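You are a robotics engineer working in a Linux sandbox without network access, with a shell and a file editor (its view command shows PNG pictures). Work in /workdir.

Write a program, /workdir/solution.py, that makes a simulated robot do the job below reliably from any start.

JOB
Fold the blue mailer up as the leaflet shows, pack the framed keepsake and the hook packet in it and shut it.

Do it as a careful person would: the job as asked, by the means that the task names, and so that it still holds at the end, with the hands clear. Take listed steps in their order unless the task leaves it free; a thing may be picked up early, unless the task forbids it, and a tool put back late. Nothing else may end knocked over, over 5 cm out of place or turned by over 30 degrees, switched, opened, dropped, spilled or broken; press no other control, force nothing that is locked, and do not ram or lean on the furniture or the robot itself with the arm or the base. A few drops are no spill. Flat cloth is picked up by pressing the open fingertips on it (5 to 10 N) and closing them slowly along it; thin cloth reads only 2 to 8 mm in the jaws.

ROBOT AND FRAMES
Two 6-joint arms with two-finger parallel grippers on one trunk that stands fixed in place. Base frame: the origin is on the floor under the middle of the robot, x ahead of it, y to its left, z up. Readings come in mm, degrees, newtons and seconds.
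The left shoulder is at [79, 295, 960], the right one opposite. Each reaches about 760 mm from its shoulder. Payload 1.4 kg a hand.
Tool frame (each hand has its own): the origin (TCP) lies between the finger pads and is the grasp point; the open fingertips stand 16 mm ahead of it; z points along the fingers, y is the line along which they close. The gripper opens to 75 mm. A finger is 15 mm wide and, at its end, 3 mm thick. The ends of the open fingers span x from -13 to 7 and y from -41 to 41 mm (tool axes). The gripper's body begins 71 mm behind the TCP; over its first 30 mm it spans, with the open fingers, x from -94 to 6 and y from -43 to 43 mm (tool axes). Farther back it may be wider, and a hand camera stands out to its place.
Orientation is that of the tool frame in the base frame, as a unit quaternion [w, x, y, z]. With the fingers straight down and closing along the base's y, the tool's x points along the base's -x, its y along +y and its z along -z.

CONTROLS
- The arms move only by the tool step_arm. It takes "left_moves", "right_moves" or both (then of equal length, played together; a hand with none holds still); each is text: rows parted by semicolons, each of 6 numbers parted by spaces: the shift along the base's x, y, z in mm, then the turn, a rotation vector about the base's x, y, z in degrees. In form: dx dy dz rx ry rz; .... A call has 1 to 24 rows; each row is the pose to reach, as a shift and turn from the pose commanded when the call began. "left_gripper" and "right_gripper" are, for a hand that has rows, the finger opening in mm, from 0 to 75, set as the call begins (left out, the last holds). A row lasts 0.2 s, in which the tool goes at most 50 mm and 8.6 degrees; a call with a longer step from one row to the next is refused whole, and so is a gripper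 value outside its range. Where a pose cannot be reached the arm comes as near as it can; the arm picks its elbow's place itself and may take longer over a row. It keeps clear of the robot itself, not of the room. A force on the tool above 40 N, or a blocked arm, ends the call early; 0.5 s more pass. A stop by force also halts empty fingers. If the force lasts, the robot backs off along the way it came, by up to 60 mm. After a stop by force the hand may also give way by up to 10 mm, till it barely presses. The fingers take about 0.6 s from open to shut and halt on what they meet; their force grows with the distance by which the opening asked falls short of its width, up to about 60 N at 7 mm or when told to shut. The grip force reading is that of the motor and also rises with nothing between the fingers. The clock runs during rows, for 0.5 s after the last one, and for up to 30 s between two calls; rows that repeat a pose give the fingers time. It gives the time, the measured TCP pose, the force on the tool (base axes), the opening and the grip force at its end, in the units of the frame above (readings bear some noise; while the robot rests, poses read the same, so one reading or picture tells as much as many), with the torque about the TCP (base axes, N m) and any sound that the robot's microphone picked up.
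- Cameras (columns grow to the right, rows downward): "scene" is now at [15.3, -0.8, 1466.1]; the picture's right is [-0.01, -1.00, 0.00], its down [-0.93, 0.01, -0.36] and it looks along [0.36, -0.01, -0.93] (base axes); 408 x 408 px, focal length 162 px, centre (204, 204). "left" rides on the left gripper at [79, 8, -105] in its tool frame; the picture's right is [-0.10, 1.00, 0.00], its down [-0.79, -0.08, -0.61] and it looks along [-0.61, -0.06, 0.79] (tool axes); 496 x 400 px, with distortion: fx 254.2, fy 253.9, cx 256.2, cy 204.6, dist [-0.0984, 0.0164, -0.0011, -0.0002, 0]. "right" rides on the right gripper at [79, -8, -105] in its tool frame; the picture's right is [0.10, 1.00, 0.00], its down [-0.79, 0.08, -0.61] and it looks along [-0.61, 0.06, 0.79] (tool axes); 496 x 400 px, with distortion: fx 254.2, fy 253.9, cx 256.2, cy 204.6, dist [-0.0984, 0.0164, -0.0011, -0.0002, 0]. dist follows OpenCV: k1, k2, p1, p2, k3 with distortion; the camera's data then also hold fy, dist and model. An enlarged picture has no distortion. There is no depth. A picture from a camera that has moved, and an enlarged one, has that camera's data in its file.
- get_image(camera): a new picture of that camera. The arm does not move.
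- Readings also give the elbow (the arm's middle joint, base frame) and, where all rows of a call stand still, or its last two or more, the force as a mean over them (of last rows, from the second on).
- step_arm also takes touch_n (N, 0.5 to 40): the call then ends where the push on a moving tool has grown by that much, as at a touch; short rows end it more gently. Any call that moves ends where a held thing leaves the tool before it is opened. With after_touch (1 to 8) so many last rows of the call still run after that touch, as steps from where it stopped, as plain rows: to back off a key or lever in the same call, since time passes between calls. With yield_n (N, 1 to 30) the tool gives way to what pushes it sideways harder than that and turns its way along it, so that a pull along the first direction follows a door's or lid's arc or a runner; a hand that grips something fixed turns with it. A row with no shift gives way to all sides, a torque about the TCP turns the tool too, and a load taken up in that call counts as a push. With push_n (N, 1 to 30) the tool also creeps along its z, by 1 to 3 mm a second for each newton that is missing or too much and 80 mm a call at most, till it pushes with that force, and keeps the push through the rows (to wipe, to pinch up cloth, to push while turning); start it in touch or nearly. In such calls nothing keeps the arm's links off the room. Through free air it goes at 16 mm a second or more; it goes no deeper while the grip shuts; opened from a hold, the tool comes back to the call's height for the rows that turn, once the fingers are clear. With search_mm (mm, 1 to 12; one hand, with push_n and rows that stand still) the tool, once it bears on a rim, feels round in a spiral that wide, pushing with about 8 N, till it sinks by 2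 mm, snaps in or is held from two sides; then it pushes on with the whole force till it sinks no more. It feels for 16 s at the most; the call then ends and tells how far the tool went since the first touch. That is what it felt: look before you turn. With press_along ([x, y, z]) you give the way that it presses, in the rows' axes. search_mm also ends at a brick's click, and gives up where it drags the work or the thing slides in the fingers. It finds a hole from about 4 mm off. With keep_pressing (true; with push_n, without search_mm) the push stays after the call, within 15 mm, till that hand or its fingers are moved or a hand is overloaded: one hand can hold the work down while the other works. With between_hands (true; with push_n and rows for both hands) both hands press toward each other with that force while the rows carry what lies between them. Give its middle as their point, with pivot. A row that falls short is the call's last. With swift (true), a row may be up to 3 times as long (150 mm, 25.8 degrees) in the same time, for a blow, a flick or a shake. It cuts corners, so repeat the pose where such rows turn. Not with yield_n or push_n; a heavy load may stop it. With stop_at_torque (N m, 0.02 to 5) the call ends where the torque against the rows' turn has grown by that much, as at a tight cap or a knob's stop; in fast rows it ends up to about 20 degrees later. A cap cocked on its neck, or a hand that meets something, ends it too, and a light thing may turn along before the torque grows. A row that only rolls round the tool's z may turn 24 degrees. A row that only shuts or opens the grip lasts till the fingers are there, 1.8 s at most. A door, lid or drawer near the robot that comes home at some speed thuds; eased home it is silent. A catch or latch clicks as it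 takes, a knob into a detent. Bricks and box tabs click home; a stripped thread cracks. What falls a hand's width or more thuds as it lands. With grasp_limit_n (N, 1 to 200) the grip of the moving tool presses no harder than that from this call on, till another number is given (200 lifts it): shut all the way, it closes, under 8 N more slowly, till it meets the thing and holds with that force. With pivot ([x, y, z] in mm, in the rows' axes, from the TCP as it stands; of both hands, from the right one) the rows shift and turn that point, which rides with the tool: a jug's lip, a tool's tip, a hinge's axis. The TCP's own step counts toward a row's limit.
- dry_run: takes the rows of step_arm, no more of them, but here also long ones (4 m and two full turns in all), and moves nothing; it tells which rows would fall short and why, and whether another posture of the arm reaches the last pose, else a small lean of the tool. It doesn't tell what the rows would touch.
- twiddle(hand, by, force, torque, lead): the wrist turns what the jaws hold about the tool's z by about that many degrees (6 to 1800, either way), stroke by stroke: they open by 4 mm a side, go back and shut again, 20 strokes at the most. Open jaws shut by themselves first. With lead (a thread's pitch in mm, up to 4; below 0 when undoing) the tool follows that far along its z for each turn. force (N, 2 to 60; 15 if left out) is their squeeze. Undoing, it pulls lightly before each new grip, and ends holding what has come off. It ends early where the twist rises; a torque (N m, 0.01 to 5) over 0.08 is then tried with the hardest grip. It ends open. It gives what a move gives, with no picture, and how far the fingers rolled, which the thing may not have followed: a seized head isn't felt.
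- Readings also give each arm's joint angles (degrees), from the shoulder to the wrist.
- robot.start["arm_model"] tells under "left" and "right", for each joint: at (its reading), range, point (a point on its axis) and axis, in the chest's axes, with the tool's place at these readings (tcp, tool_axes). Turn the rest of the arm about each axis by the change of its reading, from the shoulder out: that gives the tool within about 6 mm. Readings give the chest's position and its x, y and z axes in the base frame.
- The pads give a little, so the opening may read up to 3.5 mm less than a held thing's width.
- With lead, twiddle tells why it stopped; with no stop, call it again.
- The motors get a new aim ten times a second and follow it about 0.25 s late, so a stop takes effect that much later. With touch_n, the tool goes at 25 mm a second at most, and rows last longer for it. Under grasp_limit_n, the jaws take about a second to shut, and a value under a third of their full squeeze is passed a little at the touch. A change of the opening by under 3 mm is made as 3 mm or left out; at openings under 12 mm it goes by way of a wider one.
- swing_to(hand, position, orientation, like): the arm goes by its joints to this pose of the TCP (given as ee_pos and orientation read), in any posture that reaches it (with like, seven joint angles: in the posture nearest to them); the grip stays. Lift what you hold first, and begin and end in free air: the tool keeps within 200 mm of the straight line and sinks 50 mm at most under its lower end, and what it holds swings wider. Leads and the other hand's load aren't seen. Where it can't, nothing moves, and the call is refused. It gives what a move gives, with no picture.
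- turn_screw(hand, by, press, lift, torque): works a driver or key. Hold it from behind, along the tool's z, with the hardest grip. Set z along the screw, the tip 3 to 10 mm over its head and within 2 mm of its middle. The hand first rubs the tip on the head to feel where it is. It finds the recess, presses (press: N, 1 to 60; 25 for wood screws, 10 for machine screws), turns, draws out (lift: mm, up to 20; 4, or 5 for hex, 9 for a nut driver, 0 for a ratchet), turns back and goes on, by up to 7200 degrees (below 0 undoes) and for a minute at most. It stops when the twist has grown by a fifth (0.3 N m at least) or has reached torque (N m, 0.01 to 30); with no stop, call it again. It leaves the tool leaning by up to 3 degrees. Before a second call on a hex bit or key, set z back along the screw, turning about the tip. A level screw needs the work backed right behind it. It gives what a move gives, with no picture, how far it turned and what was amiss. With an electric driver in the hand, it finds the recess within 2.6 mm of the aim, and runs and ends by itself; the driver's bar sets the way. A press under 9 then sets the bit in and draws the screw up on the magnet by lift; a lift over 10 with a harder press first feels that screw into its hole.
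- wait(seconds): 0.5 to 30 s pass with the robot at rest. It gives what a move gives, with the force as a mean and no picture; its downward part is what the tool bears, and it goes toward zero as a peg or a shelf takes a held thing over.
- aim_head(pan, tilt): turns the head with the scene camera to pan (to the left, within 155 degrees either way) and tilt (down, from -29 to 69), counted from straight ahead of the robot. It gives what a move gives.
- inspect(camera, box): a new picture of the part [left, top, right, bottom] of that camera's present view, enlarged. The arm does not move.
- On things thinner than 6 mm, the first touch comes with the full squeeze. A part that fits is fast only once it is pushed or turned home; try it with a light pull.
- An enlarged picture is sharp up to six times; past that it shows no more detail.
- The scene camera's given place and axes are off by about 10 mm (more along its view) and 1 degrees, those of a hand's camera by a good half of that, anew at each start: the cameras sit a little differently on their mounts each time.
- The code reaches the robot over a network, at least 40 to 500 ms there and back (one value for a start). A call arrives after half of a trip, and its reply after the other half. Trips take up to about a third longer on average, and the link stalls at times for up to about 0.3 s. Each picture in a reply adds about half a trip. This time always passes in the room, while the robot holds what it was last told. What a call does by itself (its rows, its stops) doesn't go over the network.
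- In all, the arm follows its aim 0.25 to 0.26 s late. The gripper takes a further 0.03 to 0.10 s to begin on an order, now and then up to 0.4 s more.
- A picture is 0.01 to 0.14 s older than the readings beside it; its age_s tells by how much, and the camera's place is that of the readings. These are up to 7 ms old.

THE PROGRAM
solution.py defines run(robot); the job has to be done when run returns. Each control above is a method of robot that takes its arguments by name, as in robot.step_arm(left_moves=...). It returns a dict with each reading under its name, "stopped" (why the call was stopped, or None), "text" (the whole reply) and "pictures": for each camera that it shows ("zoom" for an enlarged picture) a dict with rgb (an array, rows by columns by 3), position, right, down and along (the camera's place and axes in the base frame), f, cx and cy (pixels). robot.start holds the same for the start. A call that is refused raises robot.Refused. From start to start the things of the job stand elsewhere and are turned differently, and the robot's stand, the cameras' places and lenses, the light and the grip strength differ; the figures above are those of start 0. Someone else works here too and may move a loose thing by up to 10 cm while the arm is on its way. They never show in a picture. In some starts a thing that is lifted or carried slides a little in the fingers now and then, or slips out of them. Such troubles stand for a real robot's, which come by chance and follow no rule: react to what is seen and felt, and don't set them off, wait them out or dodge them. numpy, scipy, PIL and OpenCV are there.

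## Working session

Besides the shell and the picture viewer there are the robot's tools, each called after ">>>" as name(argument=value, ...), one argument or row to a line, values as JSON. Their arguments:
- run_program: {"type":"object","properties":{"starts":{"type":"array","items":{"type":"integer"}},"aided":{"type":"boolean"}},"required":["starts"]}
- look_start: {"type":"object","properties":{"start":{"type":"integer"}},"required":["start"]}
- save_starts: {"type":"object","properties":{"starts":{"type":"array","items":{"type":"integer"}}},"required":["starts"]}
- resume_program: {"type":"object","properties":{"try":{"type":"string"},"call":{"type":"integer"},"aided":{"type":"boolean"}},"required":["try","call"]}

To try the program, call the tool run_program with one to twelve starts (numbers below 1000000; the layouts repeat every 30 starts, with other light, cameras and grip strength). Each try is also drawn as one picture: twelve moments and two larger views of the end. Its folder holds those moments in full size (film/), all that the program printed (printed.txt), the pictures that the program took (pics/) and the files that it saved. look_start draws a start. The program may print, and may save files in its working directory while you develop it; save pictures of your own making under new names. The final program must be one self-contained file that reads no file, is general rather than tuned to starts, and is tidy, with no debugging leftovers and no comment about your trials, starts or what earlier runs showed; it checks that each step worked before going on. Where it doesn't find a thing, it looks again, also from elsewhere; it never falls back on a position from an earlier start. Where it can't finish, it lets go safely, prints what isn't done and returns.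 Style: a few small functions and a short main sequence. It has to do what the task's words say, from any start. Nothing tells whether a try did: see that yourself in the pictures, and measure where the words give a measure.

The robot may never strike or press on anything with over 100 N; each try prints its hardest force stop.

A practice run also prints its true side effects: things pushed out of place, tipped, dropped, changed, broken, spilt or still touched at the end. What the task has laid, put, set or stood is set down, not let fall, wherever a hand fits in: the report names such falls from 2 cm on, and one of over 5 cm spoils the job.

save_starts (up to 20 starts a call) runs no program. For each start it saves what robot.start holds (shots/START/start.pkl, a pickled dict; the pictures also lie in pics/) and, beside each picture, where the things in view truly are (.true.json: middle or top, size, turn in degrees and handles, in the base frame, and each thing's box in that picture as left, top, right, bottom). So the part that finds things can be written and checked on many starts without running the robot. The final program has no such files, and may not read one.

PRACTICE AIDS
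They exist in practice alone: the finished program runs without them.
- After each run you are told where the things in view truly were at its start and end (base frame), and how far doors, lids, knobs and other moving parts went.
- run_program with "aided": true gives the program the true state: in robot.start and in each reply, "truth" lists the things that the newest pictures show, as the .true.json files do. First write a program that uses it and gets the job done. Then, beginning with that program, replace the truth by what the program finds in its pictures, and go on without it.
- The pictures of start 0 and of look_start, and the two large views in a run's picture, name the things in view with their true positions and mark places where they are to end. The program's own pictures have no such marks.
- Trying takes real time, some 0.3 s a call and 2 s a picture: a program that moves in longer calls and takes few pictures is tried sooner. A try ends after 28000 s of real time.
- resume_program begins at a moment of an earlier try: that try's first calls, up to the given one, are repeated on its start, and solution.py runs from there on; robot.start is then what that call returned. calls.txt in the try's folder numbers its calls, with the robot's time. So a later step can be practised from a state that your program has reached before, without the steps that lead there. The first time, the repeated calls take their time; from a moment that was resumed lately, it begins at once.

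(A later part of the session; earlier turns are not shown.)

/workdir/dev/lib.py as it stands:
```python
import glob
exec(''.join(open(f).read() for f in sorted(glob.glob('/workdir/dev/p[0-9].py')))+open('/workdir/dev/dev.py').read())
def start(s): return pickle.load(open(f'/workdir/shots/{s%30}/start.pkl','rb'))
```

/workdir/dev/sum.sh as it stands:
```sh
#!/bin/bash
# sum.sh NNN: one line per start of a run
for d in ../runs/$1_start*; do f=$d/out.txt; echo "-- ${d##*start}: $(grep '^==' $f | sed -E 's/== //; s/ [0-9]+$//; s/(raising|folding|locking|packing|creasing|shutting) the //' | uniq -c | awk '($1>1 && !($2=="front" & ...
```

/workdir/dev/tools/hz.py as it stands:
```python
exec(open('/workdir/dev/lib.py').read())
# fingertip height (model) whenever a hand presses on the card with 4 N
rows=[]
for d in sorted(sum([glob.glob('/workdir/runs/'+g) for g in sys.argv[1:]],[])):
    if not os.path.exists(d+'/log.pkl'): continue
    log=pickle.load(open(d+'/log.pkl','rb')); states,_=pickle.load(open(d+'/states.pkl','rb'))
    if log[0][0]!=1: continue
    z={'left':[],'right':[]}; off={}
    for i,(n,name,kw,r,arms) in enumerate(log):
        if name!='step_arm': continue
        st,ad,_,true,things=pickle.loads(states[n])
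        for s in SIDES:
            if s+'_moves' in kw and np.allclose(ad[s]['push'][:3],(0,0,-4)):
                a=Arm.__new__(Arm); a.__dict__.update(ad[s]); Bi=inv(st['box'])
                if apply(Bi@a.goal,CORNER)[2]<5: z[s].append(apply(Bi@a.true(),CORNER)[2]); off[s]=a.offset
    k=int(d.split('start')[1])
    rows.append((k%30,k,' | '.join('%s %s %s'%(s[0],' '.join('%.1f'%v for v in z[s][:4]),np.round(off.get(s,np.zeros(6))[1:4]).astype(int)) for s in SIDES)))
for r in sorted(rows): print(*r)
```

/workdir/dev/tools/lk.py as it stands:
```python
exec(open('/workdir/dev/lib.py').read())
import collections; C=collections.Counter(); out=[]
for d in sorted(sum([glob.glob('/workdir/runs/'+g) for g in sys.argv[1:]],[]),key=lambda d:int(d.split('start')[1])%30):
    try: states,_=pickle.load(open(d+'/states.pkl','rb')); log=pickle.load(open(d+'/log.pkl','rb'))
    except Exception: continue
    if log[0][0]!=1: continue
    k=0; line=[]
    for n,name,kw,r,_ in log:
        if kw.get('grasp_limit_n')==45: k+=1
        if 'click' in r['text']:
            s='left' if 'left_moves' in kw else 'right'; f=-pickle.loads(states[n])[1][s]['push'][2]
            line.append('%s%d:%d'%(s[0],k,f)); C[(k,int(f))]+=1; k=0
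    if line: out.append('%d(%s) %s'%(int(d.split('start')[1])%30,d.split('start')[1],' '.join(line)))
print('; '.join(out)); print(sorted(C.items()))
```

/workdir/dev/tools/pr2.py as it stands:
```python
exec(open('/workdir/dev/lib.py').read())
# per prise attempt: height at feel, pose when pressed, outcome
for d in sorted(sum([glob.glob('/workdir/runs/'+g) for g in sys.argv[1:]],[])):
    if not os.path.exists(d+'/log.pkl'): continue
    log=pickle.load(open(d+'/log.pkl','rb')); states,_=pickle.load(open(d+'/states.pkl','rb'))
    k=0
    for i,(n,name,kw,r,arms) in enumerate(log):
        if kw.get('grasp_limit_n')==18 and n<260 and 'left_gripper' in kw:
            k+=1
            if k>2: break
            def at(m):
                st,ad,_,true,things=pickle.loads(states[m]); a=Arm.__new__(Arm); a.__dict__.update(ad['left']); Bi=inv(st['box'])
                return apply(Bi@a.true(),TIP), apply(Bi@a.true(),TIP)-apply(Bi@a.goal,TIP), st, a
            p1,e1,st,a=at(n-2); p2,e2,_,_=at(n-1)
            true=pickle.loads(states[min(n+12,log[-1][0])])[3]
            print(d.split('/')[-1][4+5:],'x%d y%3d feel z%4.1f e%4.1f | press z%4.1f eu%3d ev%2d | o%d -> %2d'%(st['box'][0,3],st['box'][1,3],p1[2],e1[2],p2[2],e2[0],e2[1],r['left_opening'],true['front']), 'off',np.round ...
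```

>>> run_program(
  starts=[325,326,327,328,329,330,332,338,342,343,350,355],
  aided=true,
)

```text
start 325: the program ran to its end; ended at 1619 s after 707 calls; force stops 0; side effects: none; picture: runs/091_start325/film.png
truly, at the start (base frame, mm): blue mailer middle [447.0, 157.0, 741.0], turned -83.0 degrees; framed keepsake middle [424.0, -161.0, 754.0], turned 90.0 degrees; blue mailer inside top [451.0, 157.0, 743.0], turned -83.0 degrees; hook packet middle [529.0, -169.0, 754.0], turned 81.0 degrees; blue mailer front wall middle [356.0, 146.0, 741.0], turned to 0.0 degrees (shut 90.0, open 0.0); blue mailer left front ear middle [341.0, 272.0, 741.0], turned to -0.0 degrees (shut 90.0, open 0.0); blue mailer right front ear middle [372.0, 19.0, 741.0], turned to -0.0 degrees (shut 90.0, open 0.0); blue mailer left outer wall middle [430.0, 290.0, 741.0], turned to 0.0 degrees (shut 90.0, open 0.0); blue mailer right outer wall middle [463.0, 24.0, 741.0], turned to 0.0 degrees (shut 90.0, open 0.0); blue mailer left wall top middle [426.0, 323.0, 741.0], turned to 0.0 degrees (shut 90.0, open 0.0); blue mailer right wall top middle [467.0, -10.0, 741.0], turned to 0.0 degrees (shut 90.0, open 0.0); blue mailer back wall middle [538.0, 168.0, 741.0], turned to -0.0 degrees (shut 90.0, open 0.0); blue mailer left inner wall middle [422.0, 356.0, 741.0], turned to 0.0 degrees (shut 90.0, open 0.0); blue mailer right inner wall middle [471.0, -43.0, 741.0], turned to 0.0 degrees (shut 90.0, open 0.0); blue mailer left back ear middle [521.0, 294.0, 741.0], turned to 0.0 degrees (shut 90.0, open 0.0); blue mailer right back ear middle [552.0, 41.0, 741.0], turned to 0.0 degrees (shut 90.0, open 0.0)
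truly, at the end (base frame, mm): blue mailer middle [411.0, 78.0, 741.0], turned -91.0 degrees; blue mailer left wall top middle [413.0, 178.0, 802.0], turned to 91.4 degrees (shut 90.0, open 0.0); blue mailer left outer wall middle [413.0, 181.0, 772.0], turned to 89.6 degrees (shut 90.0, open 0.0); blue mailer left inner wall middle [412.0, 174.0, 772.0], turned to 88.0 degrees (shut 90.0, open 0.0); blue mailer left lid wing middle [413.0, 168.0, 778.0], turned to 95.3 degrees (shut 90.0, open 0.0); goods board middle [469.0, -164.0, 743.0], turned 86.0 degrees; blue mailer front wall middle [349.0, 79.0, 772.0], turned to 89.4 degrees (shut 90.0, open 0.0); blue mailer tuck flap middle [352.0, 79.0, 771.0], turned to 88.2 degrees (shut 90.0, open 0.0); blue mailer lid middle [412.0, 78.0, 800.0], turned to 91.4 degrees (shut 90.0, open 0.0)
truly, parts that move: blue mailer front wall turns from 90 (shut) to 0 (open) degrees: 0 at the start, 0 to 144 on the way, 89.4 at the end; blue mailer left front ear turns from 90 (shut) to 0 (open) degrees: -0 at the start, -21.3 to 146.9 on the way, 89.5 at the end; blue mailer right front ear turns from 90 (shut) to 0 (open) degrees: -0 at the start, -21.3 to 145.8 on the way, 89.5 at the end; blue mailer left outer wall turns from 90 (shut) to 0 (open) degrees: 0 at the start, 0 to 90.4 on the way, 89.6 at the end; blue mailer right outer wall turns from 90 (shut) to 0 (open) degrees: 0 at the start, -0.3 to 90.4 on the way, 89.5 at the end; blue mailer left wall top turns from 90 (shut) to 0 (open) degrees: 0 at the start, 0 to 99.4 on the way, 91.4 at the end; blue mailer right wall top turns from 90 (shut) to 0 (open) degrees: 0 at the start, 0 to 98.4 on the way, 90.2 at the end; blue mailer back wall turns from 90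 (shut) to 0 (open) degrees: -0 at the start, -0.9 to 144.3 on the way, 90.7 at the end

start 326: the program ran to its end; ended at 1382 s after 625 calls; force stops 0; side effects: none; picture: runs/091_start326/film.png
truly, at the start (base frame, mm): blue mailer middle [461.0, 68.0, 741.0], turned -56.0 degrees; framed keepsake middle [586.0, -284.0, 754.0], turned -103.0 degrees; blue mailer inside top [465.0, 70.0, 743.0], turned -56.0 degrees; hook packet middle [486.0, -254.0, 754.0], turned -112.0 degrees; blue mailer left inner wall middle [350.0, 235.0, 741.0], turned to 0.0 degrees (shut 90.0, open 0.0); blue mailer left wall top middle [368.0, 207.0, 741.0], turned to 0.0 degrees (shut 90.0, open 0.0); blue mailer left outer wall middle [387.0, 179.0, 741.0], turned to 0.0 degrees (shut 90.0, open 0.0); blue mailer left back ear middle [466.0, 224.0, 741.0], turned to 0.0 degrees (shut 90.0, open 0.0); blue mailer left front ear middle [315.0, 123.0, 741.0], turned to -0.0 degrees (shut 90.0, open 0.0); blue mailer left lid wing middle [551.0, 265.0, 741.0], turned to 0.0 degrees (shut 90.0, open 0.0); goods board middle [543.0, -271.0, 743.0], turned -107.0 degrees
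truly, at the end (base frame, mm): blue mailer left wall top middle [409.0, 162.0, 802.0], turned to 91.5 degrees (shut 90.0, open 0.0); goods board middle [543.0, -271.0, 743.0], turned -107.0 degrees; blue mailer left outer wall middle [409.0, 166.0, 772.0], turned to 89.6 degrees (shut 90.0, open 0.0); blue mailer left inner wall middle [409.0, 158.0, 772.0], turned to 87.9 degrees (shut 90.0, open 0.0); blue mailer left lid wing middle [409.0, 153.0, 778.0], turned to 92.7 degrees (shut 90.0, open 0.0)
truly, parts that move: blue mailer left inner wall turns from 90 (shut) to 0 (open) degrees: 0 at the start, 0 to 108.2 on the way, 87.9 at the end; blue mailer left wall top turns from 90 (shut) to 0 (open) degrees: 0 at the start, 0 to 99.7 on the way, 91.5 at the end; blue mailer left outer wall turns from 90 (shut) to 0 (open) degrees: 0 at the start, 0 to 90.4 on the way, 89.6 at the end; blue mailer left back ear turns from 90 (shut) to 0 (open) degrees: 0 at the start, -18.7 to 147.3 on the way, 89.5 at the end; blue mailer left front ear turns from 90 (shut) to 0 (open) degrees: -0 at the start, -25.1 to 144.8 on the way, 89.5 at the end; blue mailer left lid wing turns from 90 (shut) to 0 (open) degrees: 0 at the start, 0 to 155.3 on the way, 92.7 at the end; blue mailer lid turns from 90 (shut) to 0 (open) degrees: -0 at the start, -13.4 to 91.5 on the way, 91.4 at the end; blue mailer back wall turns from 90 (shut) to 0 (open) degrees: -0 at the start, -0.2 to 144.2 on the way, 90.7 at the end

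start 327: the program ran to its end; ended at 1346 s after 605 calls; force stops 0; side effects: none; picture: runs/091_start327/film.png
truly, at the start (base frame, mm): blue mailer middle [363.0, 113.0, 741.0], turned -93.0 degrees; framed keepsake middle [374.0, -257.0, 754.0], turned -57.0 degrees; blue mailer inside top [367.0, 113.0, 743.0], turned -93.0 degrees; hook packet middle [282.0, -308.0, 754.0], turned -66.0 degrees; blue mailer front wall middle [272.0, 118.0, 741.0], turned to 0.0 degrees (shut 90.0, open 0.0); goods board middle [335.0, -279.0, 743.0], turned -61.0 degrees; blue mailer right front ear middle [266.0, -9.0, 741.0], turned to -0.0 degrees (shut 90.0, open 0.0); blue mailer right outer wall middle [357.0, -20.0, 741.0], turned to 0.0 degrees (shut 90.0, open 0.0); blue mailer right inner wall middle [353.0, -88.0, 741.0], turned to 0.0 degrees (shut 90.0, open 0.0); blue mailer back wall middle [455.0, 109.0, 741.0], turned to -0.0 degrees (shut 90.0, open 0.0); blue mailer left front ear middle [279.0, 245.0, 741.0], turned to -0.0 degrees (shut 90.0, open 0.0); blue mailer left outer wall middle [370.0, 247.0, 741.0], turned to 0.0 degrees (shut 90.0, open 0.0); blue mailer right wall top middle [355.0, -54.0, 741.0], turned to 0.0 degrees (shut 90.0, open 0.0); blue mailer right back ear middle [447.0, -18.0, 741.0], turned to 0.0 degrees (shut 90.0, open 0.0); blue mailer left wall top middle [372.0, 281.0, 741.0], turned to 0.0 degrees (shut 90.0, open 0.0); blue mailer left back ear middle [460.0, 236.0, 741.0], turned to 0.0 degrees (shut 90.0, open 0.0)
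truly, at the end (base frame, mm): goods board middle [335.0, -279.0, 743.0], turned -61.0 degrees; blue mailer left wall top middle [415.0, 164.0, 802.0], turned to 92.0 degrees (shut 90.0, open 0.0); blue mailer left outer wall middle [415.0, 167.0, 772.0], turned to 89.6 degrees (shut 90.0, open 0.0); blue mailer left inner wall middle [415.0, 160.0, 772.0], turned to 87.3 degrees (shut 90.0, open 0.0); blue mailer left lid wing middle [416.0, 154.0, 778.0], turned to 94.1 degrees (shut 90.0, open 0.0)
truly, parts that move: blue mailer front wall turns from 90 (shut) to 0 (open) degrees: 0 at the start, 0 to 144.1 on the way, 89.4 at the end; blue mailer right front ear turns from 90 (shut) to 0 (open) degrees: -0 at the start, -21.4 to 142.2 on the way, 89.5 at the end; blue mailer right outer wall turns from 90 (shut) to 0 (open) degrees: 0 at the start, 0 to 90.5 on the way, 89.5 at the end; blue mailer right inner wall turns from 90 (shut) to 0 (open) degrees: 0 at the start, 0 to 111.8 on the way, 89.5 at the end; blue mailer back wall turns from 90 (shut) to 0 (open) degrees: -0 at the start, -0.1 to 143.8 on the way, 90.7 at the end; blue mailer left front ear turns from 90 (shut) to 0 (open) degrees: -0 at the start, -21.4 to 143.3 on the way, 89.5 at the end; blue mailer left outer wall turns from 90 (shut) to 0 (open) degrees: 0 at the start, 0 to 90.4 on the way, 89.6 at the end; blue mailer right wall top turns from 90 (shut) to 0 (open) degrees: 0 at the start, 0 to 98.2 on the way, 89.8 at the end

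start 328: the program ran to its end; ended at 1531 s after 701 calls; force stops 0; side effects: none; picture: runs/091_start328/film.png
truly, at the start (base frame, mm): blue mailer middle [421.0, 211.0, 741.0], turned -67.0 degrees; framed keepsake middle [492.0, -179.0, 754.0], turned -29.0 degrees; blue mailer inside top [425.0, 213.0, 743.0], turned -67.0 degrees; hook packet middle [435.0, -268.0, 754.0], turned -38.0 degrees; blue mailer front wall middle [337.0, 175.0, 741.0], turned to 0.0 degrees (shut 90.0, open 0.0); blue mailer right front ear middle [388.0, 58.0, 741.0], turned to -0.0 degrees (shut 90.0, open 0.0); blue mailer right outer wall middle [474.0, 88.0, 741.0], turned to 0.0 degrees (shut 90.0, open 0.0); blue mailer left front ear middle [287.0, 292.0, 741.0], turned to -0.0 degrees (shut 90.0, open 0.0); blue mailer back wall middle [506.0, 248.0, 741.0], turned to -0.0 degrees (shut 90.0, open 0.0); blue mailer right wall top middle [487.0, 57.0, 741.0], turned to 0.0 degrees (shut 90.0, open 0.0); blue mailer left outer wall middle [368.0, 334.0, 741.0], turned to 0.0 degrees (shut 90.0, open 0.0); blue mailer right back ear middle [555.0, 130.0, 741.0], turned to 0.0 degrees (shut 90.0, open 0.0); blue mailer right inner wall middle [501.0, 27.0, 741.0], turned to 0.0 degrees (shut 90.0, open 0.0); blue mailer left wall top middle [354.0, 365.0, 741.0], turned to 0.0 degrees (shut 90.0, open 0.0); blue mailer left back ear middle [454.0, 364.0, 741.0], turned to 0.0 degrees (shut 90.0, open 0.0); blue mailer left inner wall middle [341.0, 396.0, 741.0], turned to 0.0 degrees (shut 90.0, open 0.0)
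truly, at the end (base frame, mm): blue mailer middle [408.0, 69.0, 741.0], turned -88.0 degrees; blue mailer left wall top middle [405.0, 169.0, 803.0], turned to 90.3 degrees (shut 90.0, open 0.0); blue mailer left outer wall middle [405.0, 172.0, 772.0], turned to 89.5 degrees (shut 90.0, open 0.0); blue mailer left inner wall middle [405.0, 165.0, 772.0], turned to 89.0 degrees (shut 90.0, open 0.0); blue mailer left lid wing middle [406.0, 158.0, 778.0], turned to 96.1 degrees (shut 90.0, open 0.0); goods board middle [468.0, -217.0, 743.0], turned -33.0 degrees
truly, parts that move: blue mailer front wall turns from 90 (shut) to 0 (open) degrees: 0 at the start, 0 to 145.9 on the way, 89.4 at the end; blue mailer right front ear turns from 90 (shut) to 0 (open) degrees: -0 at the start, -26.5 to 143.8 on the way, 89.5 at the end; blue mailer right outer wall turns from 90 (shut) to 0 (open) degrees: 0 at the start, -0.1 to 90.5 on the way, 89.6 at the end; blue mailer left front ear turns from 90 (shut) to 0 (open) degrees: -0 at the start, -26.5 to 147.2 on the way, 89.5 at the end; blue mailer back wall turns from 90 (shut) to 0 (open) degrees: -0 at the start, -0 to 143.9 on the way, 90.7 at the end; blue mailer right wall top turns from 90 (shut) to 0 (open) degrees: 0 at the start, 0 to 98.5 on the way, 92.9 at the end; blue mailer left outer wall turns from 90 (shut) to 0 (open) degrees: 0 at the start, 0 to 90.4 on the way, 89.5 at the end; blue mailer right back ear turns from 90 (shut) to 0 (open) degrees: 0 at the start, -16.6 to 151.7 on the way, 89.5 at the end

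start 329: the program ran to its end; ended at 1781 s after 643 calls; force stops 2, the hardest at 40 N; side effects: none; picture: runs/091_start329/film.png
truly, at the start (base frame, mm): blue mailer middle [438.0, 134.0, 741.0], turned -64.0 degrees; framed keepsake middle [507.0, -260.0, 754.0], turned -33.0 degrees; blue mailer inside top [442.0, 136.0, 743.0], turned -64.0 degrees; hook packet middle [444.0, -343.0, 754.0], turned -42.0 degrees; blue mailer left inner wall middle [350.0, 315.0, 741.0], turned to 0.0 degrees (shut 90.0, open 0.0); blue mailer left wall top middle [364.0, 285.0, 741.0], turned to 0.0 degrees (shut 90.0, open 0.0); blue mailer left back ear middle [464.0, 288.0, 741.0], turned to 0.0 degrees (shut 90.0, open 0.0); blue mailer left outer wall middle [379.0, 254.0, 741.0], turned to 0.0 degrees (shut 90.0, open 0.0); blue mailer left lid wing middle [553.0, 317.0, 741.0], turned to 0.0 degrees (shut 90.0, open 0.0); blue mailer left front ear middle [301.0, 208.0, 741.0], turned to -0.0 degrees (shut 90.0, open 0.0); goods board middle [480.0, -296.0, 743.0], turned -37.0 degrees; blue mailer back wall middle [521.0, 174.0, 741.0], turned to -0.0 degrees (shut 90.0, open 0.0); blue mailer lid middle [602.0, 214.0, 741.0], turned to -0.0 degrees (shut 90.0, open 0.0)
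truly, at the end (base frame, mm): goods board middle [480.0, -296.0, 743.0], turned -37.0 degrees; blue mailer left wall top middle [401.0, 169.0, 803.0], turned to 89.9 degrees (shut 90.0, open 0.0); blue mailer left outer wall middle [401.0, 172.0, 772.0], turned to 89.5 degrees (shut 90.0, open 0.0); blue mailer left inner wall middle [402.0, 165.0, 773.0], turned to 89.4 degrees (shut 90.0, open 0.0); blue mailer left lid wing middle [403.0, 158.0, 778.0], turned to 96.6 degrees (shut 90.0, open 0.0)
truly, parts that move: blue mailer left inner wall turns from 90 (shut) to 0 (open) degrees: 0 at the start, 0 to 110.8 on the way, 89.4 at the end; blue mailer left wall top turns from 90 (shut) to 0 (open) degrees: 0 at the start, 0 to 99.4 on the way, 89.9 at the end; blue mailer left back ear turns from 90 (shut) to 0 (open) degrees: 0 at the start, -20.5 to 151.2 on the way, 89.5 at the end; blue mailer left outer wall turns from 90 (shut) to 0 (open) degrees: 0 at the start, 0 to 90.4 on the way, 89.5 at the end; blue mailer left lid wing turns from 90 (shut) to 0 (open) degrees: 0 at the start, 0 to 162.5 on the way, 96.6 at the end; blue mailer left front ear turns from 90 (shut) to 0 (open) degrees: -0 at the start, -25.5 to 146 on the way, 89.5 at the end; blue mailer back wall turns from 90 (shut) to 0 (open) degrees: -0 at the start, -0.3 to 144.9 on the way, 90.7 at the end; blue mailer lid turns from 90 (shut) to 0 (open) degrees: -0 at the start, -15.6 to 91.5 on the way, 91.5 at the end

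start 330: the program ran to its end; ended at 1452 s after 639 calls; force stops 0; side effects: none; picture: runs/091_start330/film.png
truly, at the start (base frame, mm): blue mailer middle [340.0, 251.0, 741.0], turned -85.0 degrees; framed keepsake middle [439.0, -239.0, 754.0], turned 145.0 degrees; blue mailer inside top [344.0, 252.0, 743.0], turned -85.0 degrees; hook packet middle [505.0, -158.0, 754.0], turned 136.0 degrees; blue mailer front wall middle [249.0, 244.0, 741.0], turned to 0.0 degrees (shut 90.0, open 0.0); blue mailer back wall middle [432.0, 259.0, 741.0], turned to -0.0 degrees (shut 90.0, open 0.0); blue mailer right outer wall middle [351.0, 118.0, 741.0], turned to 0.0 degrees (shut 90.0, open 0.0); blue mailer right front ear middle [260.0, 117.0, 741.0], turned to -0.0 degrees (shut 90.0, open 0.0); blue mailer left outer wall middle [329.0, 385.0, 741.0], turned to 0.0 degrees (shut 90.0, open 0.0); blue mailer left front ear middle [240.0, 371.0, 741.0], turned to -0.0 degrees (shut 90.0, open 0.0); blue mailer right wall top middle [354.0, 84.0, 741.0], turned to 0.0 degrees (shut 90.0, open 0.0); blue mailer right back ear middle [441.0, 131.0, 741.0], turned to 0.0 degrees (shut 90.0, open 0.0); blue mailer left wall top middle [327.0, 419.0, 741.0], turned to 0.0 degrees (shut 90.0, open 0.0); blue mailer left back ear middle [420.0, 385.0, 741.0], turned to 0.0 degrees (shut 90.0, open 0.0); blue mailer right inner wall middle [356.0, 51.0, 741.0], turned to 0.0 degrees (shut 90.0, open 0.0); blue mailer lid middle [522.0, 266.0, 741.0], turned to -0.0 degrees (shut 90.0, open 0.0)
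truly, at the end (base frame, mm): blue mailer left wall top middle [400.0, 166.0, 802.0], turned to 90.6 degrees (shut 90.0, open 0.0); goods board middle [467.0, -204.0, 743.0], turned 141.0 degrees; blue mailer left outer wall middle [400.0, 170.0, 772.0], turned to 89.5 degrees (shut 90.0, open 0.0); blue mailer left inner wall middle [400.0, 163.0, 772.0], turned to 88.7 degrees (shut 90.0, open 0.0); blue mailer left lid wing middle [400.0, 156.0, 778.0], turned to 95.5 degrees (shut 90.0, open 0.0)
truly, parts that move: blue mailer front wall turns from 90 (shut) to 0 (open) degrees: 0 at the start, 0 to 146.8 on the way, 89.4 at the end; blue mailer back wall turns from 90 (shut) to 0 (open) degrees: -0 at the start, -0.1 to 143.9 on the way, 90.7 at the end; blue mailer right outer wall turns from 90 (shut) to 0 (open) degrees: 0 at the start, 0 to 90.4 on the way, 89.5 at the end; blue mailer right front ear turns from 90 (shut) to 0 (open) degrees: -0 at the start, -27.9 to 144.7 on the way, 89.5 at the end; blue mailer left outer wall turns from 90 (shut) to 0 (open) degrees: 0 at the start, 0 to 90.4 on the way, 89.5 at the end; blue mailer left front ear turns from 90 (shut) to 0 (open) degrees: -0 at the start, -27.9 to 148.3 on the way, 89.5 at the end; blue mailer right wall top turns from 90 (shut) to 0 (open) degrees: 0 at the start, 0 to 98.8 on the way, 90.7 at the end; blue mailer right back ear turns from 90 (shut) to 0 (open) degrees: 0 at the start, -17.1 to 147.4 on the way, 89.5 at the end

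start 332: the program ran to its end; ended at 1424 s after 656 calls; force stops 0; side effects: none; picture: runs/091_start332/film.png
truly, at the start (base frame, mm): blue mailer middle [449.0, 174.0, 741.0], turned -86.0 degrees; framed keepsake middle [644.0, -199.0, 754.0], turned -60.0 degrees; blue mailer inside top [453.0, 174.0, 743.0], turned -86.0 degrees; hook packet middle [550.0, -244.0, 754.0], turned -69.0 degrees; blue mailer left front ear middle [350.0, 295.0, 741.0], turned to -0.0 degrees (shut 90.0, open 0.0); blue mailer left inner wall middle [436.0, 374.0, 741.0], turned to 0.0 degrees (shut 90.0, open 0.0); blue mailer left wall top middle [438.0, 341.0, 741.0], turned to 0.0 degrees (shut 90.0, open 0.0); blue mailer left outer wall middle [440.0, 307.0, 741.0], turned to 0.0 degrees (shut 90.0, open 0.0); blue mailer left back ear middle [531.0, 307.0, 741.0], turned to 0.0 degrees (shut 90.0, open 0.0); blue mailer front wall middle [357.0, 168.0, 741.0], turned to 0.0 degrees (shut 90.0, open 0.0)
truly, at the end (base frame, mm): blue mailer left wall top middle [406.0, 163.0, 802.0], turned to 91.5 degrees (shut 90.0, open 0.0); blue mailer left outer wall middle [406.0, 167.0, 772.0], turned to 89.6 degrees (shut 90.0, open 0.0); blue mailer left inner wall middle [406.0, 160.0, 772.0], turned to 87.8 degrees (shut 90.0, open 0.0); blue mailer left lid wing middle [406.0, 154.0, 778.0], turned to 94.1 degrees (shut 90.0, open 0.0)
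truly, parts that move: blue mailer left front ear turns from 90 (shut) to 0 (open) degrees: -0 at the start, -28.2 to 147.7 on the way, 89.5 at the end; blue mailer left inner wall turns from 90 (shut) to 0 (open) degrees: 0 at the start, 0 to 107.9 on the way, 87.8 at the end; blue mailer left wall top turns from 90 (shut) to 0 (open) degrees: 0 at the start, 0 to 99.4 on the way, 91.5 at the end; blue mailer left outer wall turns from 90 (shut) to 0 (open) degrees: 0 at the start, 0 to 90.4 on the way, 89.6 at the end; blue mailer left back ear turns from 90 (shut) to 0 (open) degrees: 0 at the start, -19 to 149.8 on the way, 89.5 at the end; blue mailer front wall turns from 90 (shut) to 0 (open) degrees: 0 at the start, 0 to 147.1 on the way, 89.4 at the end; blue mailer back wall turns from 90 (shut) to 0 (open) degrees: -0 at the start, -0 to 144.3 on the way, 90.7 at the end; blue mailer left lid wing turns from 90 (shut) to 0 (open) degrees: 0 at the start, 0 to 158.6 on the way, 94.1 at the end

start 338: the program ran to its end; ended at 1646 s after 632 calls; force stops 0; side effects: none; picture: runs/091_start338/film.png
truly, at the start (base frame, mm): blue mailer middle [484.0, 198.0, 741.0], turned -81.0 degrees; framed keepsake middle [497.0, -134.0, 754.0], turned 94.0 degrees; blue mailer inside top [488.0, 199.0, 743.0], turned -81.0 degrees; hook packet middle [602.0, -134.0, 754.0], turned 85.0 degrees; blue mailer left inner wall middle [451.0, 397.0, 741.0], turned to 0.0 degrees (shut 90.0, open 0.0); blue mailer left wall top middle [456.0, 364.0, 741.0], turned to 0.0 degrees (shut 90.0, open 0.0); blue mailer left front ear middle [374.0, 309.0, 741.0], turned to -0.0 degrees (shut 90.0, open 0.0); blue mailer left outer wall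 middle [462.0, 330.0, 741.0], turned to 0.0 degrees (shut 90.0, open 0.0); blue mailer left back ear middle [553.0, 339.0, 741.0], turned to 0.0 degrees (shut 90.0, open 0.0); blue mailer front wall middle [393.0, 183.0, 741.0], turned to 0.0 degrees (shut 90.0, open 0.0); goods board middle [542.0, -134.0, 743.0], turned 90.0 degrees
truly, at the end (base frame, mm): blue mailer middle [430.0, 97.0, 741.0], turned -89.0 degrees; blue mailer left wall top middle [429.0, 197.0, 803.0], turned to 90.3 degrees (shut 90.0, open 0.0); blue mailer left outer wall middle [429.0, 200.0, 772.0], turned to 89.5 degrees (shut 90.0, open 0.0); blue mailer left inner wall middle [429.0, 193.0, 772.0], turned to 89.0 degrees (shut 90.0, open 0.0); blue mailer left lid wing middle [430.0, 189.0, 778.0], turned to 89.0 degrees (shut 90.0, open 0.0); blue mailer front wall middle [369.0, 96.0, 772.0], turned to 89.4 degrees (shut 90.0, open 0.0); blue mailer tuck flap middle [372.0, 96.0, 771.0], turned to 88.2 degrees (shut 90.0, open 0.0); blue mailer lid middle [431.0, 97.0, 800.0], turned to 91.3 degrees (shut 90.0, open 0.0)
truly, parts that move: blue mailer left inner wall turns from 90 (shut) to 0 (open) degrees: 0 at the start, 0 to 110 on the way, 89 at the end; blue mailer left wall top turns from 90 (shut) to 0 (open) degrees: 0 at the start, 0 to 99.4 on the way, 90.3 at the end; blue mailer left front ear turns from 90 (shut) to 0 (open) degrees: -0 at the start, -27.7 to 149.3 on the way, 89.5 at the end; blue mailer left outer wall turns from 90 (shut) to 0 (open) degrees: 0 at the start, 0 to 90.4 on the way, 89.5 at the end; blue mailer left back ear turns from 90 (shut) to 0 (open) degrees: 0 at the start, -7.2 to 145.4 on the way, 89.5 at the end; blue mailer front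 wall turns from 90 (shut) to 0 (open) degrees: 0 at the start, 0 to 146.3 on the way, 89.4 at the end; blue mailer left lid wing turns from 90 (shut) to 0 (open) degrees: 0 at the start, 0 to 156.8 on the way, 89 at the end; blue mailer back wall turns from 90 (shut) to 0 (open) degrees: -0 at the start, -0.1 to 144 on the way, 90.8 at the end

start 342: the program ran to its end; ended at 1688 s after 705 calls; force stops 1, the hardest at 40 N; side effects: none; picture: runs/091_start342/film.png
truly, at the start (base frame, mm): blue mailer middle [490.0, 263.0, 741.0], turned -101.0 degrees; framed keepsake middle [572.0, -207.0, 754.0], turned -130.0 degrees; blue mailer inside top [494.0, 263.0, 743.0], turned -101.0 degrees; hook packet middle [496.0, -135.0, 754.0], turned -139.0 degrees; blue mailer left front ear middle [424.0, 405.0, 741.0], turned to -0.0 degrees (shut 90.0, open 0.0); blue mailer left inner wall middle [527.0, 461.0, 741.0], turned to 0.0 degrees (shut 90.0, open 0.0); blue mailer left wall top middle [521.0, 428.0, 741.0], turned to 0.0 degrees (shut 90.0, open 0.0); blue mailer left outer wall middle [514.0, 395.0, 741.0], turned to 0.0 degrees (shut 90.0, open 0.0); blue mailer front wall middle [400.0, 280.0, 741.0], turned to 0.0 degrees (shut 90.0, open 0.0); goods board middle [540.0, -176.0, 743.0], turned -134.0 degrees; blue mailer left back ear middle [602.0, 372.0, 741.0], turned to 0.0 degrees (shut 90.0, open 0.0)
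truly, at the end (base frame, mm): blue mailer middle [440.0, 72.0, 741.0], turned -89.0 degrees; blue mailer left wall top middle [439.0, 172.0, 802.0], turned to 91.7 degrees (shut 90.0, open 0.0); blue mailer left outer wall middle [439.0, 175.0, 772.0], turned to 89.6 degrees (shut 90.0, open 0.0); blue mailer left inner wall middle [439.0, 168.0, 772.0], turned to 87.7 degrees (shut 90.0, open 0.0); blue mailer left lid wing middle [440.0, 162.0, 778.0], turned to 94.9 degrees (shut 90.0, open 0.0); goods board middle [540.0, -176.0, 743.0], turned -134.0 degrees
truly, parts that move: blue mailer left front ear turns from 90 (shut) to 0 (open) degrees: -0 at the start, -20.6 to 147.3 on the way, 89.5 at the end; blue mailer left inner wall turns from 90 (shut) to 0 (open) degrees: 0 at the start, 0 to 107 on the way, 87.7 at the end; blue mailer left wall top turns from 90 (shut) to 0 (open) degrees: 0 at the start, 0 to 99.4 on the way, 91.7 at the end; blue mailer left outer wall turns from 90 (shut) to 0 (open) degrees: 0 at the start, 0 to 90.4 on the way, 89.6 at the end; blue mailer front wall turns from 90 (shut) to 0 (open) degrees: 0 at the start, 0 to 143.8 on the way, 89.4 at the end; blue mailer left back ear turns from 90 (shut) to 0 (open) degrees: 0 at the start, -7.2 to 140.9 on the way, 89.5 at the end; blue mailer right front ear turns from 90 (shut) to 0 (open) degrees: -0 at the start, -20.6 to 143.7 on the way, 89.5 at the end; blue mailer back wall turns from 90 (shut) to 0 (open) degrees: -0 at the start, -1.4 to 144 on the way, 90.7 at the end

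start 343: the program ran to its end; ended at 1393 s after 582 calls; force stops 0; side effects: none; picture: runs/091_start343/film.png
truly, at the start (base frame, mm): blue mailer middle [402.0, 137.0, 741.0], turned -71.0 degrees; framed keepsake middle [450.0, -352.0, 754.0], turned -137.0 degrees; blue mailer inside top [406.0, 138.0, 743.0], turned -71.0 degrees; hook packet middle [385.0, -270.0, 754.0], turned -146.0 degrees; blue mailer front wall middle [316.0, 107.0, 741.0], turned to 0.0 degrees (shut 90.0, open 0.0); blue mailer right front ear middle [358.0, -13.0, 741.0], turned to -0.0 degrees (shut 90.0, open 0.0); blue mailer left front ear middle [275.0, 228.0, 741.0], turned to -0.0 degrees (shut 90.0, open 0.0); blue mailer right outer wall middle [446.0, 10.0, 741.0], turned to 0.0 degrees (shut 90.0, open 0.0); goods board middle [422.0, -317.0, 743.0], turned -141.0 degrees; blue mailer right inner wall middle [468.0, -53.0, 741.0], turned to 0.0 degrees (shut 90.0, open 0.0); blue mailer left outer wall middle [359.0, 263.0, 741.0], turned to 0.0 degrees (shut 90.0, open 0.0); blue mailer right wall top middle [457.0, -22.0, 741.0], turned to 0.0 degrees (shut 90.0, open 0.0); blue mailer back wall middle [490.0, 167.0, 741.0], turned to -0.0 degrees (shut 90.0, open 0.0); blue mailer left wall top middle [348.0, 295.0, 741.0], turned to 0.0 degrees (shut 90.0, open 0.0); blue mailer right back ear middle [530.0, 46.0, 741.0], turned to 0.0 degrees (shut 90.0, open 0.0); blue mailer left back ear middle [447.0, 287.0, 741.0], turned to 0.0 degrees (shut 90.0, open 0.0)
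truly, at the end (base frame, mm): goods board middle [422.0, -317.0, 743.0], turned -141.0 degrees; blue mailer left wall top middle [405.0, 167.0, 802.0], turned to 91.4 degrees (shut 90.0, open 0.0); blue mailer left outer wall middle [405.0, 170.0, 772.0], turned to 89.6 degrees (shut 90.0, open 0.0); blue mailer left inner wall middle [405.0, 163.0, 772.0], turned to 87.9 degrees (shut 90.0, open 0.0); blue mailer left lid wing middle [406.0, 158.0, 778.0], turned to 91.2 degrees (shut 90.0, open 0.0)
truly, parts that move: blue mailer front wall turns from 90 (shut) to 0 (open) degrees: 0 at the start, 0 to 145.1 on the way, 89.4 at the end; blue mailer right front ear turns from 90 (shut) to 0 (open) degrees: -0 at the start, -24.4 to 142.7 on the way, 89.5 at the end; blue mailer left front ear turns from 90 (shut) to 0 (open) degrees: -0 at the start, -24.4 to 147.1 on the way, 89.5 at the end; blue mailer right outer wall turns from 90 (shut) to 0 (open) degrees: 0 at the start, 0 to 90.5 on the way, 89.5 at the end; blue mailer right inner wall turns from 90 (shut) to 0 (open) degrees: 0 at the start, -0.1 to 109.9 on the way, 90 at the end; blue mailer left outer wall turns from 90 (shut) to 0 (open) degrees: 0 at the start, 0 to 90.4 on the way, 89.6 at the end; blue mailer right wall top turns from 90 (shut) to 0 (open) degrees: 0 at the start, 0 to 98.1 on the way, 89.3 at the end; blue mailer back wall turns from 90 (shut) to 0 (open) degrees: -0 at the start, -0.1 to 144.7 on the way, 90.7 at the end

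start 350: the program ran to its end; ended at 1372 s after 591 calls; force stops 0; side effects: none; picture: runs/091_start350/film.png
truly, at the start (base frame, mm): blue mailer middle [367.0, 147.0, 741.0], turned -87.0 degrees; framed keepsake middle [489.0, -318.0, 754.0], turned 166.0 degrees; blue mailer inside top [371.0, 147.0, 743.0], turned -87.0 degrees; hook packet middle [523.0, -218.0, 754.0], turned 157.0 degrees; blue mailer front wall middle [275.0, 142.0, 741.0], turned to 0.0 degrees (shut 90.0, open 0.0); blue mailer right front ear middle [283.0, 15.0, 741.0], turned to -0.0 degrees (shut 90.0, open 0.0); blue mailer right outer wall middle [374.0, 13.0, 741.0], turned to 0.0 degrees (shut 90.0, open 0.0); blue mailer right wall top middle [376.0, -20.0, 741.0], turned to 0.0 degrees (shut 90.0, open 0.0); blue mailer back wall middle [459.0, 152.0, 741.0], turned to -0.0 degrees (shut 90.0, open 0.0); blue mailer right back ear middle [465.0, 25.0, 741.0], turned to 0.0 degrees (shut 90.0, open 0.0); blue mailer left front ear middle [269.0, 269.0, 741.0], turned to -0.0 degrees (shut 90.0, open 0.0); blue mailer right inner wall middle [378.0, -54.0, 741.0], turned to 0.0 degrees (shut 90.0, open 0.0); blue mailer left outer wall middle [359.0, 281.0, 741.0], turned to 0.0 degrees (shut 90.0, open 0.0); blue mailer left wall top middle [357.0, 315.0, 741.0], turned to 0.0 degrees (shut 90.0, open 0.0); blue mailer left back ear middle [450.0, 279.0, 741.0], turned to 0.0 degrees (shut 90.0, open 0.0); blue mailer lid middle [549.0, 157.0, 741.0], turned to -0.0 degrees (shut 90.0, open 0.0)
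truly, at the end (base frame, mm): goods board middle [504.0, -275.0, 743.0], turned 161.0 degrees; blue mailer left wall top middle [408.0, 155.0, 803.0], turned to 90.4 degrees (shut 90.0, open 0.0); blue mailer left outer wall middle [408.0, 158.0, 772.0], turned to 89.5 degrees (shut 90.0, open 0.0); blue mailer left inner wall middle [408.0, 151.0, 772.0], turned to 89.0 degrees (shut 90.0, open 0.0); blue mailer left lid wing middle [409.0, 147.0, 778.0], turned to 89.0 degrees (shut 90.0, open 0.0)
truly, parts that move: blue mailer front wall turns from 90 (shut) to 0 (open) degrees: 0 at the start, 0 to 144 on the way, 89.4 at the end; blue mailer right front ear turns from 90 (shut) to 0 (open) degrees: -0 at the start, -21.1 to 142.7 on the way, 89.5 at the end; blue mailer right outer wall turns from 90 (shut) to 0 (open) degrees: 0 at the start, 0 to 90.5 on the way, 89.5 at the end; blue mailer right wall top turns from 90 (shut) to 0 (open) degrees: 0 at the start, 0 to 97.6 on the way, 89.5 at the end; blue mailer back wall turns from 90 (shut) to 0 (open) degrees: -0 at the start, -0 to 144.1 on the way, 90.7 at the end; blue mailer right back ear turns from 90 (shut) to 0 (open) degrees: 0 at the start, -16.7 to 150.2 on the way, 89.5 at the end; blue mailer left front ear turns from 90 (shut) to 0 (open) degrees: -0 at the start, -21.1 to 142.1 on the way, 89.5 at the end; blue mailer right inner wall turns from 90 (shut) to 0 (open) degrees: 0 at the start, 0 to 110.5 on the way, 89.9 at the end

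start 355: the program ran to its end; ended at 1504 s after 664 calls; force stops 1, the hardest at 40 N; side effects: none; picture: runs/091_start355/film.png
truly, at the start (base frame, mm): blue mailer middle [447.0, 157.0, 741.0], turned -83.0 degrees; framed keepsake middle [424.0, -161.0, 754.0], turned 90.0 degrees; blue mailer inside top [451.0, 157.0, 743.0], turned -83.0 degrees; hook packet middle [529.0, -169.0, 754.0], turned 81.0 degrees; blue mailer front wall middle [356.0, 146.0, 741.0], turned to 0.0 degrees (shut 90.0, open 0.0); blue mailer left front ear middle [341.0, 272.0, 741.0], turned to -0.0 degrees (shut 90.0, open 0.0); blue mailer left outer wall middle [430.0, 290.0, 741.0], turned to 0.0 degrees (shut 90.0, open 0.0); blue mailer left wall top middle [426.0, 323.0, 741.0], turned to 0.0 degrees (shut 90.0, open 0.0); blue mailer left inner wall middle [422.0, 356.0, 741.0], turned to 0.0 degrees (shut 90.0, open 0.0); blue mailer right front ear middle [372.0, 19.0, 741.0], turned to -0.0 degrees (shut 90.0, open 0.0); blue mailer back wall middle [538.0, 168.0, 741.0], turned to -0.0 degrees (shut 90.0, open 0.0); blue mailer left back ear middle [521.0, 294.0, 741.0], turned to 0.0 degrees (shut 90.0, open 0.0); blue mailer right outer wall middle [463.0, 24.0, 741.0], turned to 0.0 degrees (shut 90.0, open 0.0); blue mailer right wall top middle [467.0, -10.0, 741.0], turned to 0.0 degrees (shut 90.0, open 0.0); blue mailer right back ear middle [552.0, 41.0, 741.0], turned to 0.0 degrees (shut 90.0, open 0.0); blue mailer right inner wall middle [471.0, -43.0, 741.0], turned to 0.0 degrees (shut 90.0, open 0.0)
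truly, at the end (base frame, mm): blue mailer left wall top middle [402.0, 182.0, 802.0], turned to 91.3 degrees (shut 90.0, open 0.0); blue mailer left outer wall middle [402.0, 185.0, 772.0], turned to 89.6 degrees (shut 90.0, open 0.0); blue mailer left inner wall middle [402.0, 178.0, 772.0], turned to 88.0 degrees (shut 90.0, open 0.0); blue mailer left lid wing middle [403.0, 173.0, 778.0], turned to 93.3 degrees (shut 90.0, open 0.0); goods board middle [469.0, -165.0, 743.0], turned 86.0 degrees; blue mailer front wall middle [340.0, 82.0, 772.0], turned to 89.4 degrees (shut 90.0, open 0.0); blue mailer tuck flap middle [344.0, 82.0, 771.0], turned to 88.1 degrees (shut 90.0, open 0.0); blue mailer lid middle [403.0, 82.0, 800.0], turned to 91.5 degrees (shut 90.0, open 0.0)
truly, parts that move: blue mailer front wall turns from 90 (shut) to 0 (open) degrees: 0 at the start, 0 to 142.5 on the way, 89.4 at the end; blue mailer left front ear turns from 90 (shut) to 0 (open) degrees: -0 at the start, -17.3 to 150.4 on the way, 89.5 at the end; blue mailer left outer wall turns from 90 (shut) to 0 (open) degrees: 0 at the start, 0 to 90.4 on the way, 89.6 at the end; blue mailer left wall top turns from 90 (shut) to 0 (open) degrees: 0 at the start, 0 to 99.3 on the way, 91.3 at the end; blue mailer left inner wall turns from 90 (shut) to 0 (open) degrees: 0 at the start, 0 to 106.8 on the way, 88 at the end; blue mailer right front ear turns from 90 (shut) to 0 (open) degrees: -0 at the start, -17.3 to 143.3 on the way, 89.5 at the end; blue mailer back wall turns from 90 (shut) to 0 (open) degrees: -0 at the start, -0.3 to 144.2 on the way, 90.7 at the end; blue mailer left back ear turns from 90 (shut) to 0 (open) degrees: 0 at the start, -7.5 to 140.9 on the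 way, 89.5 at the end
```

```bash
cd /workdir/dev; ./sum.sh 091 | sed 's/2 pressing the side walls home;//' | cut -c1-260; python3 tools/lk.py '091*'; python3 tools/hz.py '091*'; python3 tools/pr2.py '091*' | sed 's/ off.*\]//; s/ off//'
```

```text
-- 325:  2 back wall; 2 right ears in;     L=91
-- 326:      L=91
-- 327:  3 front wall;     L=92
-- 328:  2 side walls;  2 right wing in;    L=92
-- 329:  3 front wall; 2 right ears in;     L=92
-- 330:      L=88
-- 332:   4 goods;  framed keepsake slipped out of the fingers;  L=92
-- 338:   2 left wing in;    L=92
-- 342:   2 left wing in;    L=92
-- 343:  3 front wall;     L=92
-- 350:      L=93
-- 355:  3 front wall;     L=93
0(330) r1:14 l2:0; 2(332) r1:19 l1:0; 8(338) r3:14 l1:14; 12(342) r2:24 l1:0; 13(343) r1:19 l1:0; 20(350) r3:19 l2:14; 25(325) r1:8 l1:8; 25(355) r1:8 l1:0; 26(326) r1:14 l1:0; 27(327) r3:0 l1:19; 28(328) r1:24 l1:19; 29(329) r1:19 l1:24
[((1, 0), 5), ((1, 8), 3), ((1, 14), 3), ((1, 19), 5), ((1, 24), 2), ((2, 0), 1), ((2, 14), 1), ((2, 24), 1), ((3, 0), 1), ((3, 14), 1), ((3, 19), 1)]
0 330 l 4.0 2.1 2.1 [-1  0 -2] | r 2.6 3.3 3.3 3.4 [-2  1  3]
2 332 l 4.0 4.4 4.5 [ 0  0 -5] | r 2.2 3.4 3.2 3.4 [-1  1 -3]
8 338 l 4.5 4.1 3.3 [-1  1  1] | r 0.4 2.0 1.2 2.3 [-1  1  2]
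12 342 l 3.1 3.2 3.3 [-1  0  5] | r 2.2 1.8 2.1 3.0 [-2  1  2]
13 343 l 3.4 3.1 2.9 [-1  0  1] | r 2.7 2.3 2.7 3.0 [ 0  0 -2]
20 350 l 4.0 2.8 2.5 [-2  1  1] | r 3.4 3.4 3.1 3.5 [-1  0 -2]
25 325 l 2.1 1.7 1.7 1.6 [0 0 5] | r 2.4 1.2 1.8 2.5 [-1  1  0]
25 355 l 2.3 1.3 1.2 [-1  0  5] | r 1.8 1.9 2.6 3.0 [-1  1  0]
26 326 l 3.9 3.2 3.6 [-2  1  0] | r 3.6 1.6 1.7 1.9 [-1  1  2]
27 327 l 4.1 3.6 3.5 [-2  1  1] | r 3.8 3.4 3.1 3.4 [-1  1 -1]
28 328 l 4.3 4.0 3.5 3.2 [-2  1  0] | r 2.1 3.2 3.6 3.6 [-2  1 -2]
29 329 l 4.8 4.9 4.6 4.5 [-1  1 -5] | r 2.0 3.2 1.6 3.4 [-1  1  1]
325 x397 y189 feel z 2.5 e 2.2 | press z 0.5 eu -3 ev 3 | o66 -> 27 
326 x393 y 80 feel z 6.1 e 5.7 | press z 4.2 eu -2 ev 4 | o65 -> 26 
327 x389 y117 feel z 5.3 e 4.9 | press z 4.0 eu -3 ev 2 | o68 ->  4 
327 x388 y117 feel z 5.5 e 5.1 | press z 3.8 eu -1 ev 3 | o67 -> 27  
328 x386 y140 feel z 3.9 e 3.5 | press z 2.6 eu -2 ev 2 | o70 -> 26 
329 x395 y 89 feel z 5.7 e 5.3 | press z 4.5 eu  0 ev 5 | o69 -> 15 
329 x397 y 89 feel z 5.0 e 4.6 | press z 3.9 eu  0 ev 3 | o68 -> 35  
330 x382 y146 feel z 5.1 e 4.8 | press z 4.4 eu  0 ev 2 | o63 -> 21 
332 x394 y 94 feel z 5.2 e 4.9 | press z 3.8 eu  0 ev 4 | o69 -> 22 
338 x429 y217 feel z 4.7 e 4.3 | press z 3.3 eu -2 ev 2 | o70 -> 21 
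342 x429 y195 feel z 4.2 e 3.9 | press z 2.2 eu -4 ev 1 | o69 -> 24 
343 x394 y 96 feel z 5.3 e 4.9 | press z 3.6 eu -3 ev 3 | o66 ->  6 
343 x393 y 96 feel z 5.3 e 4.9 | press z 3.5 eu -4 ev 3 | o62 -> 30  
350 x392 y 98 feel z 4.8 e 4.5 | press z 2.5 eu -2 ev 3 | o70 -> 25 
355 x394 y190 feel z 2.2 e 1.9 | press z 0.2 eu -4 ev 4 | o64 ->  3 
355 x393 y190 feel z 2.3 e 2.0 | press z 0.7 eu -6 ev 2 | o61 -> 28  
```

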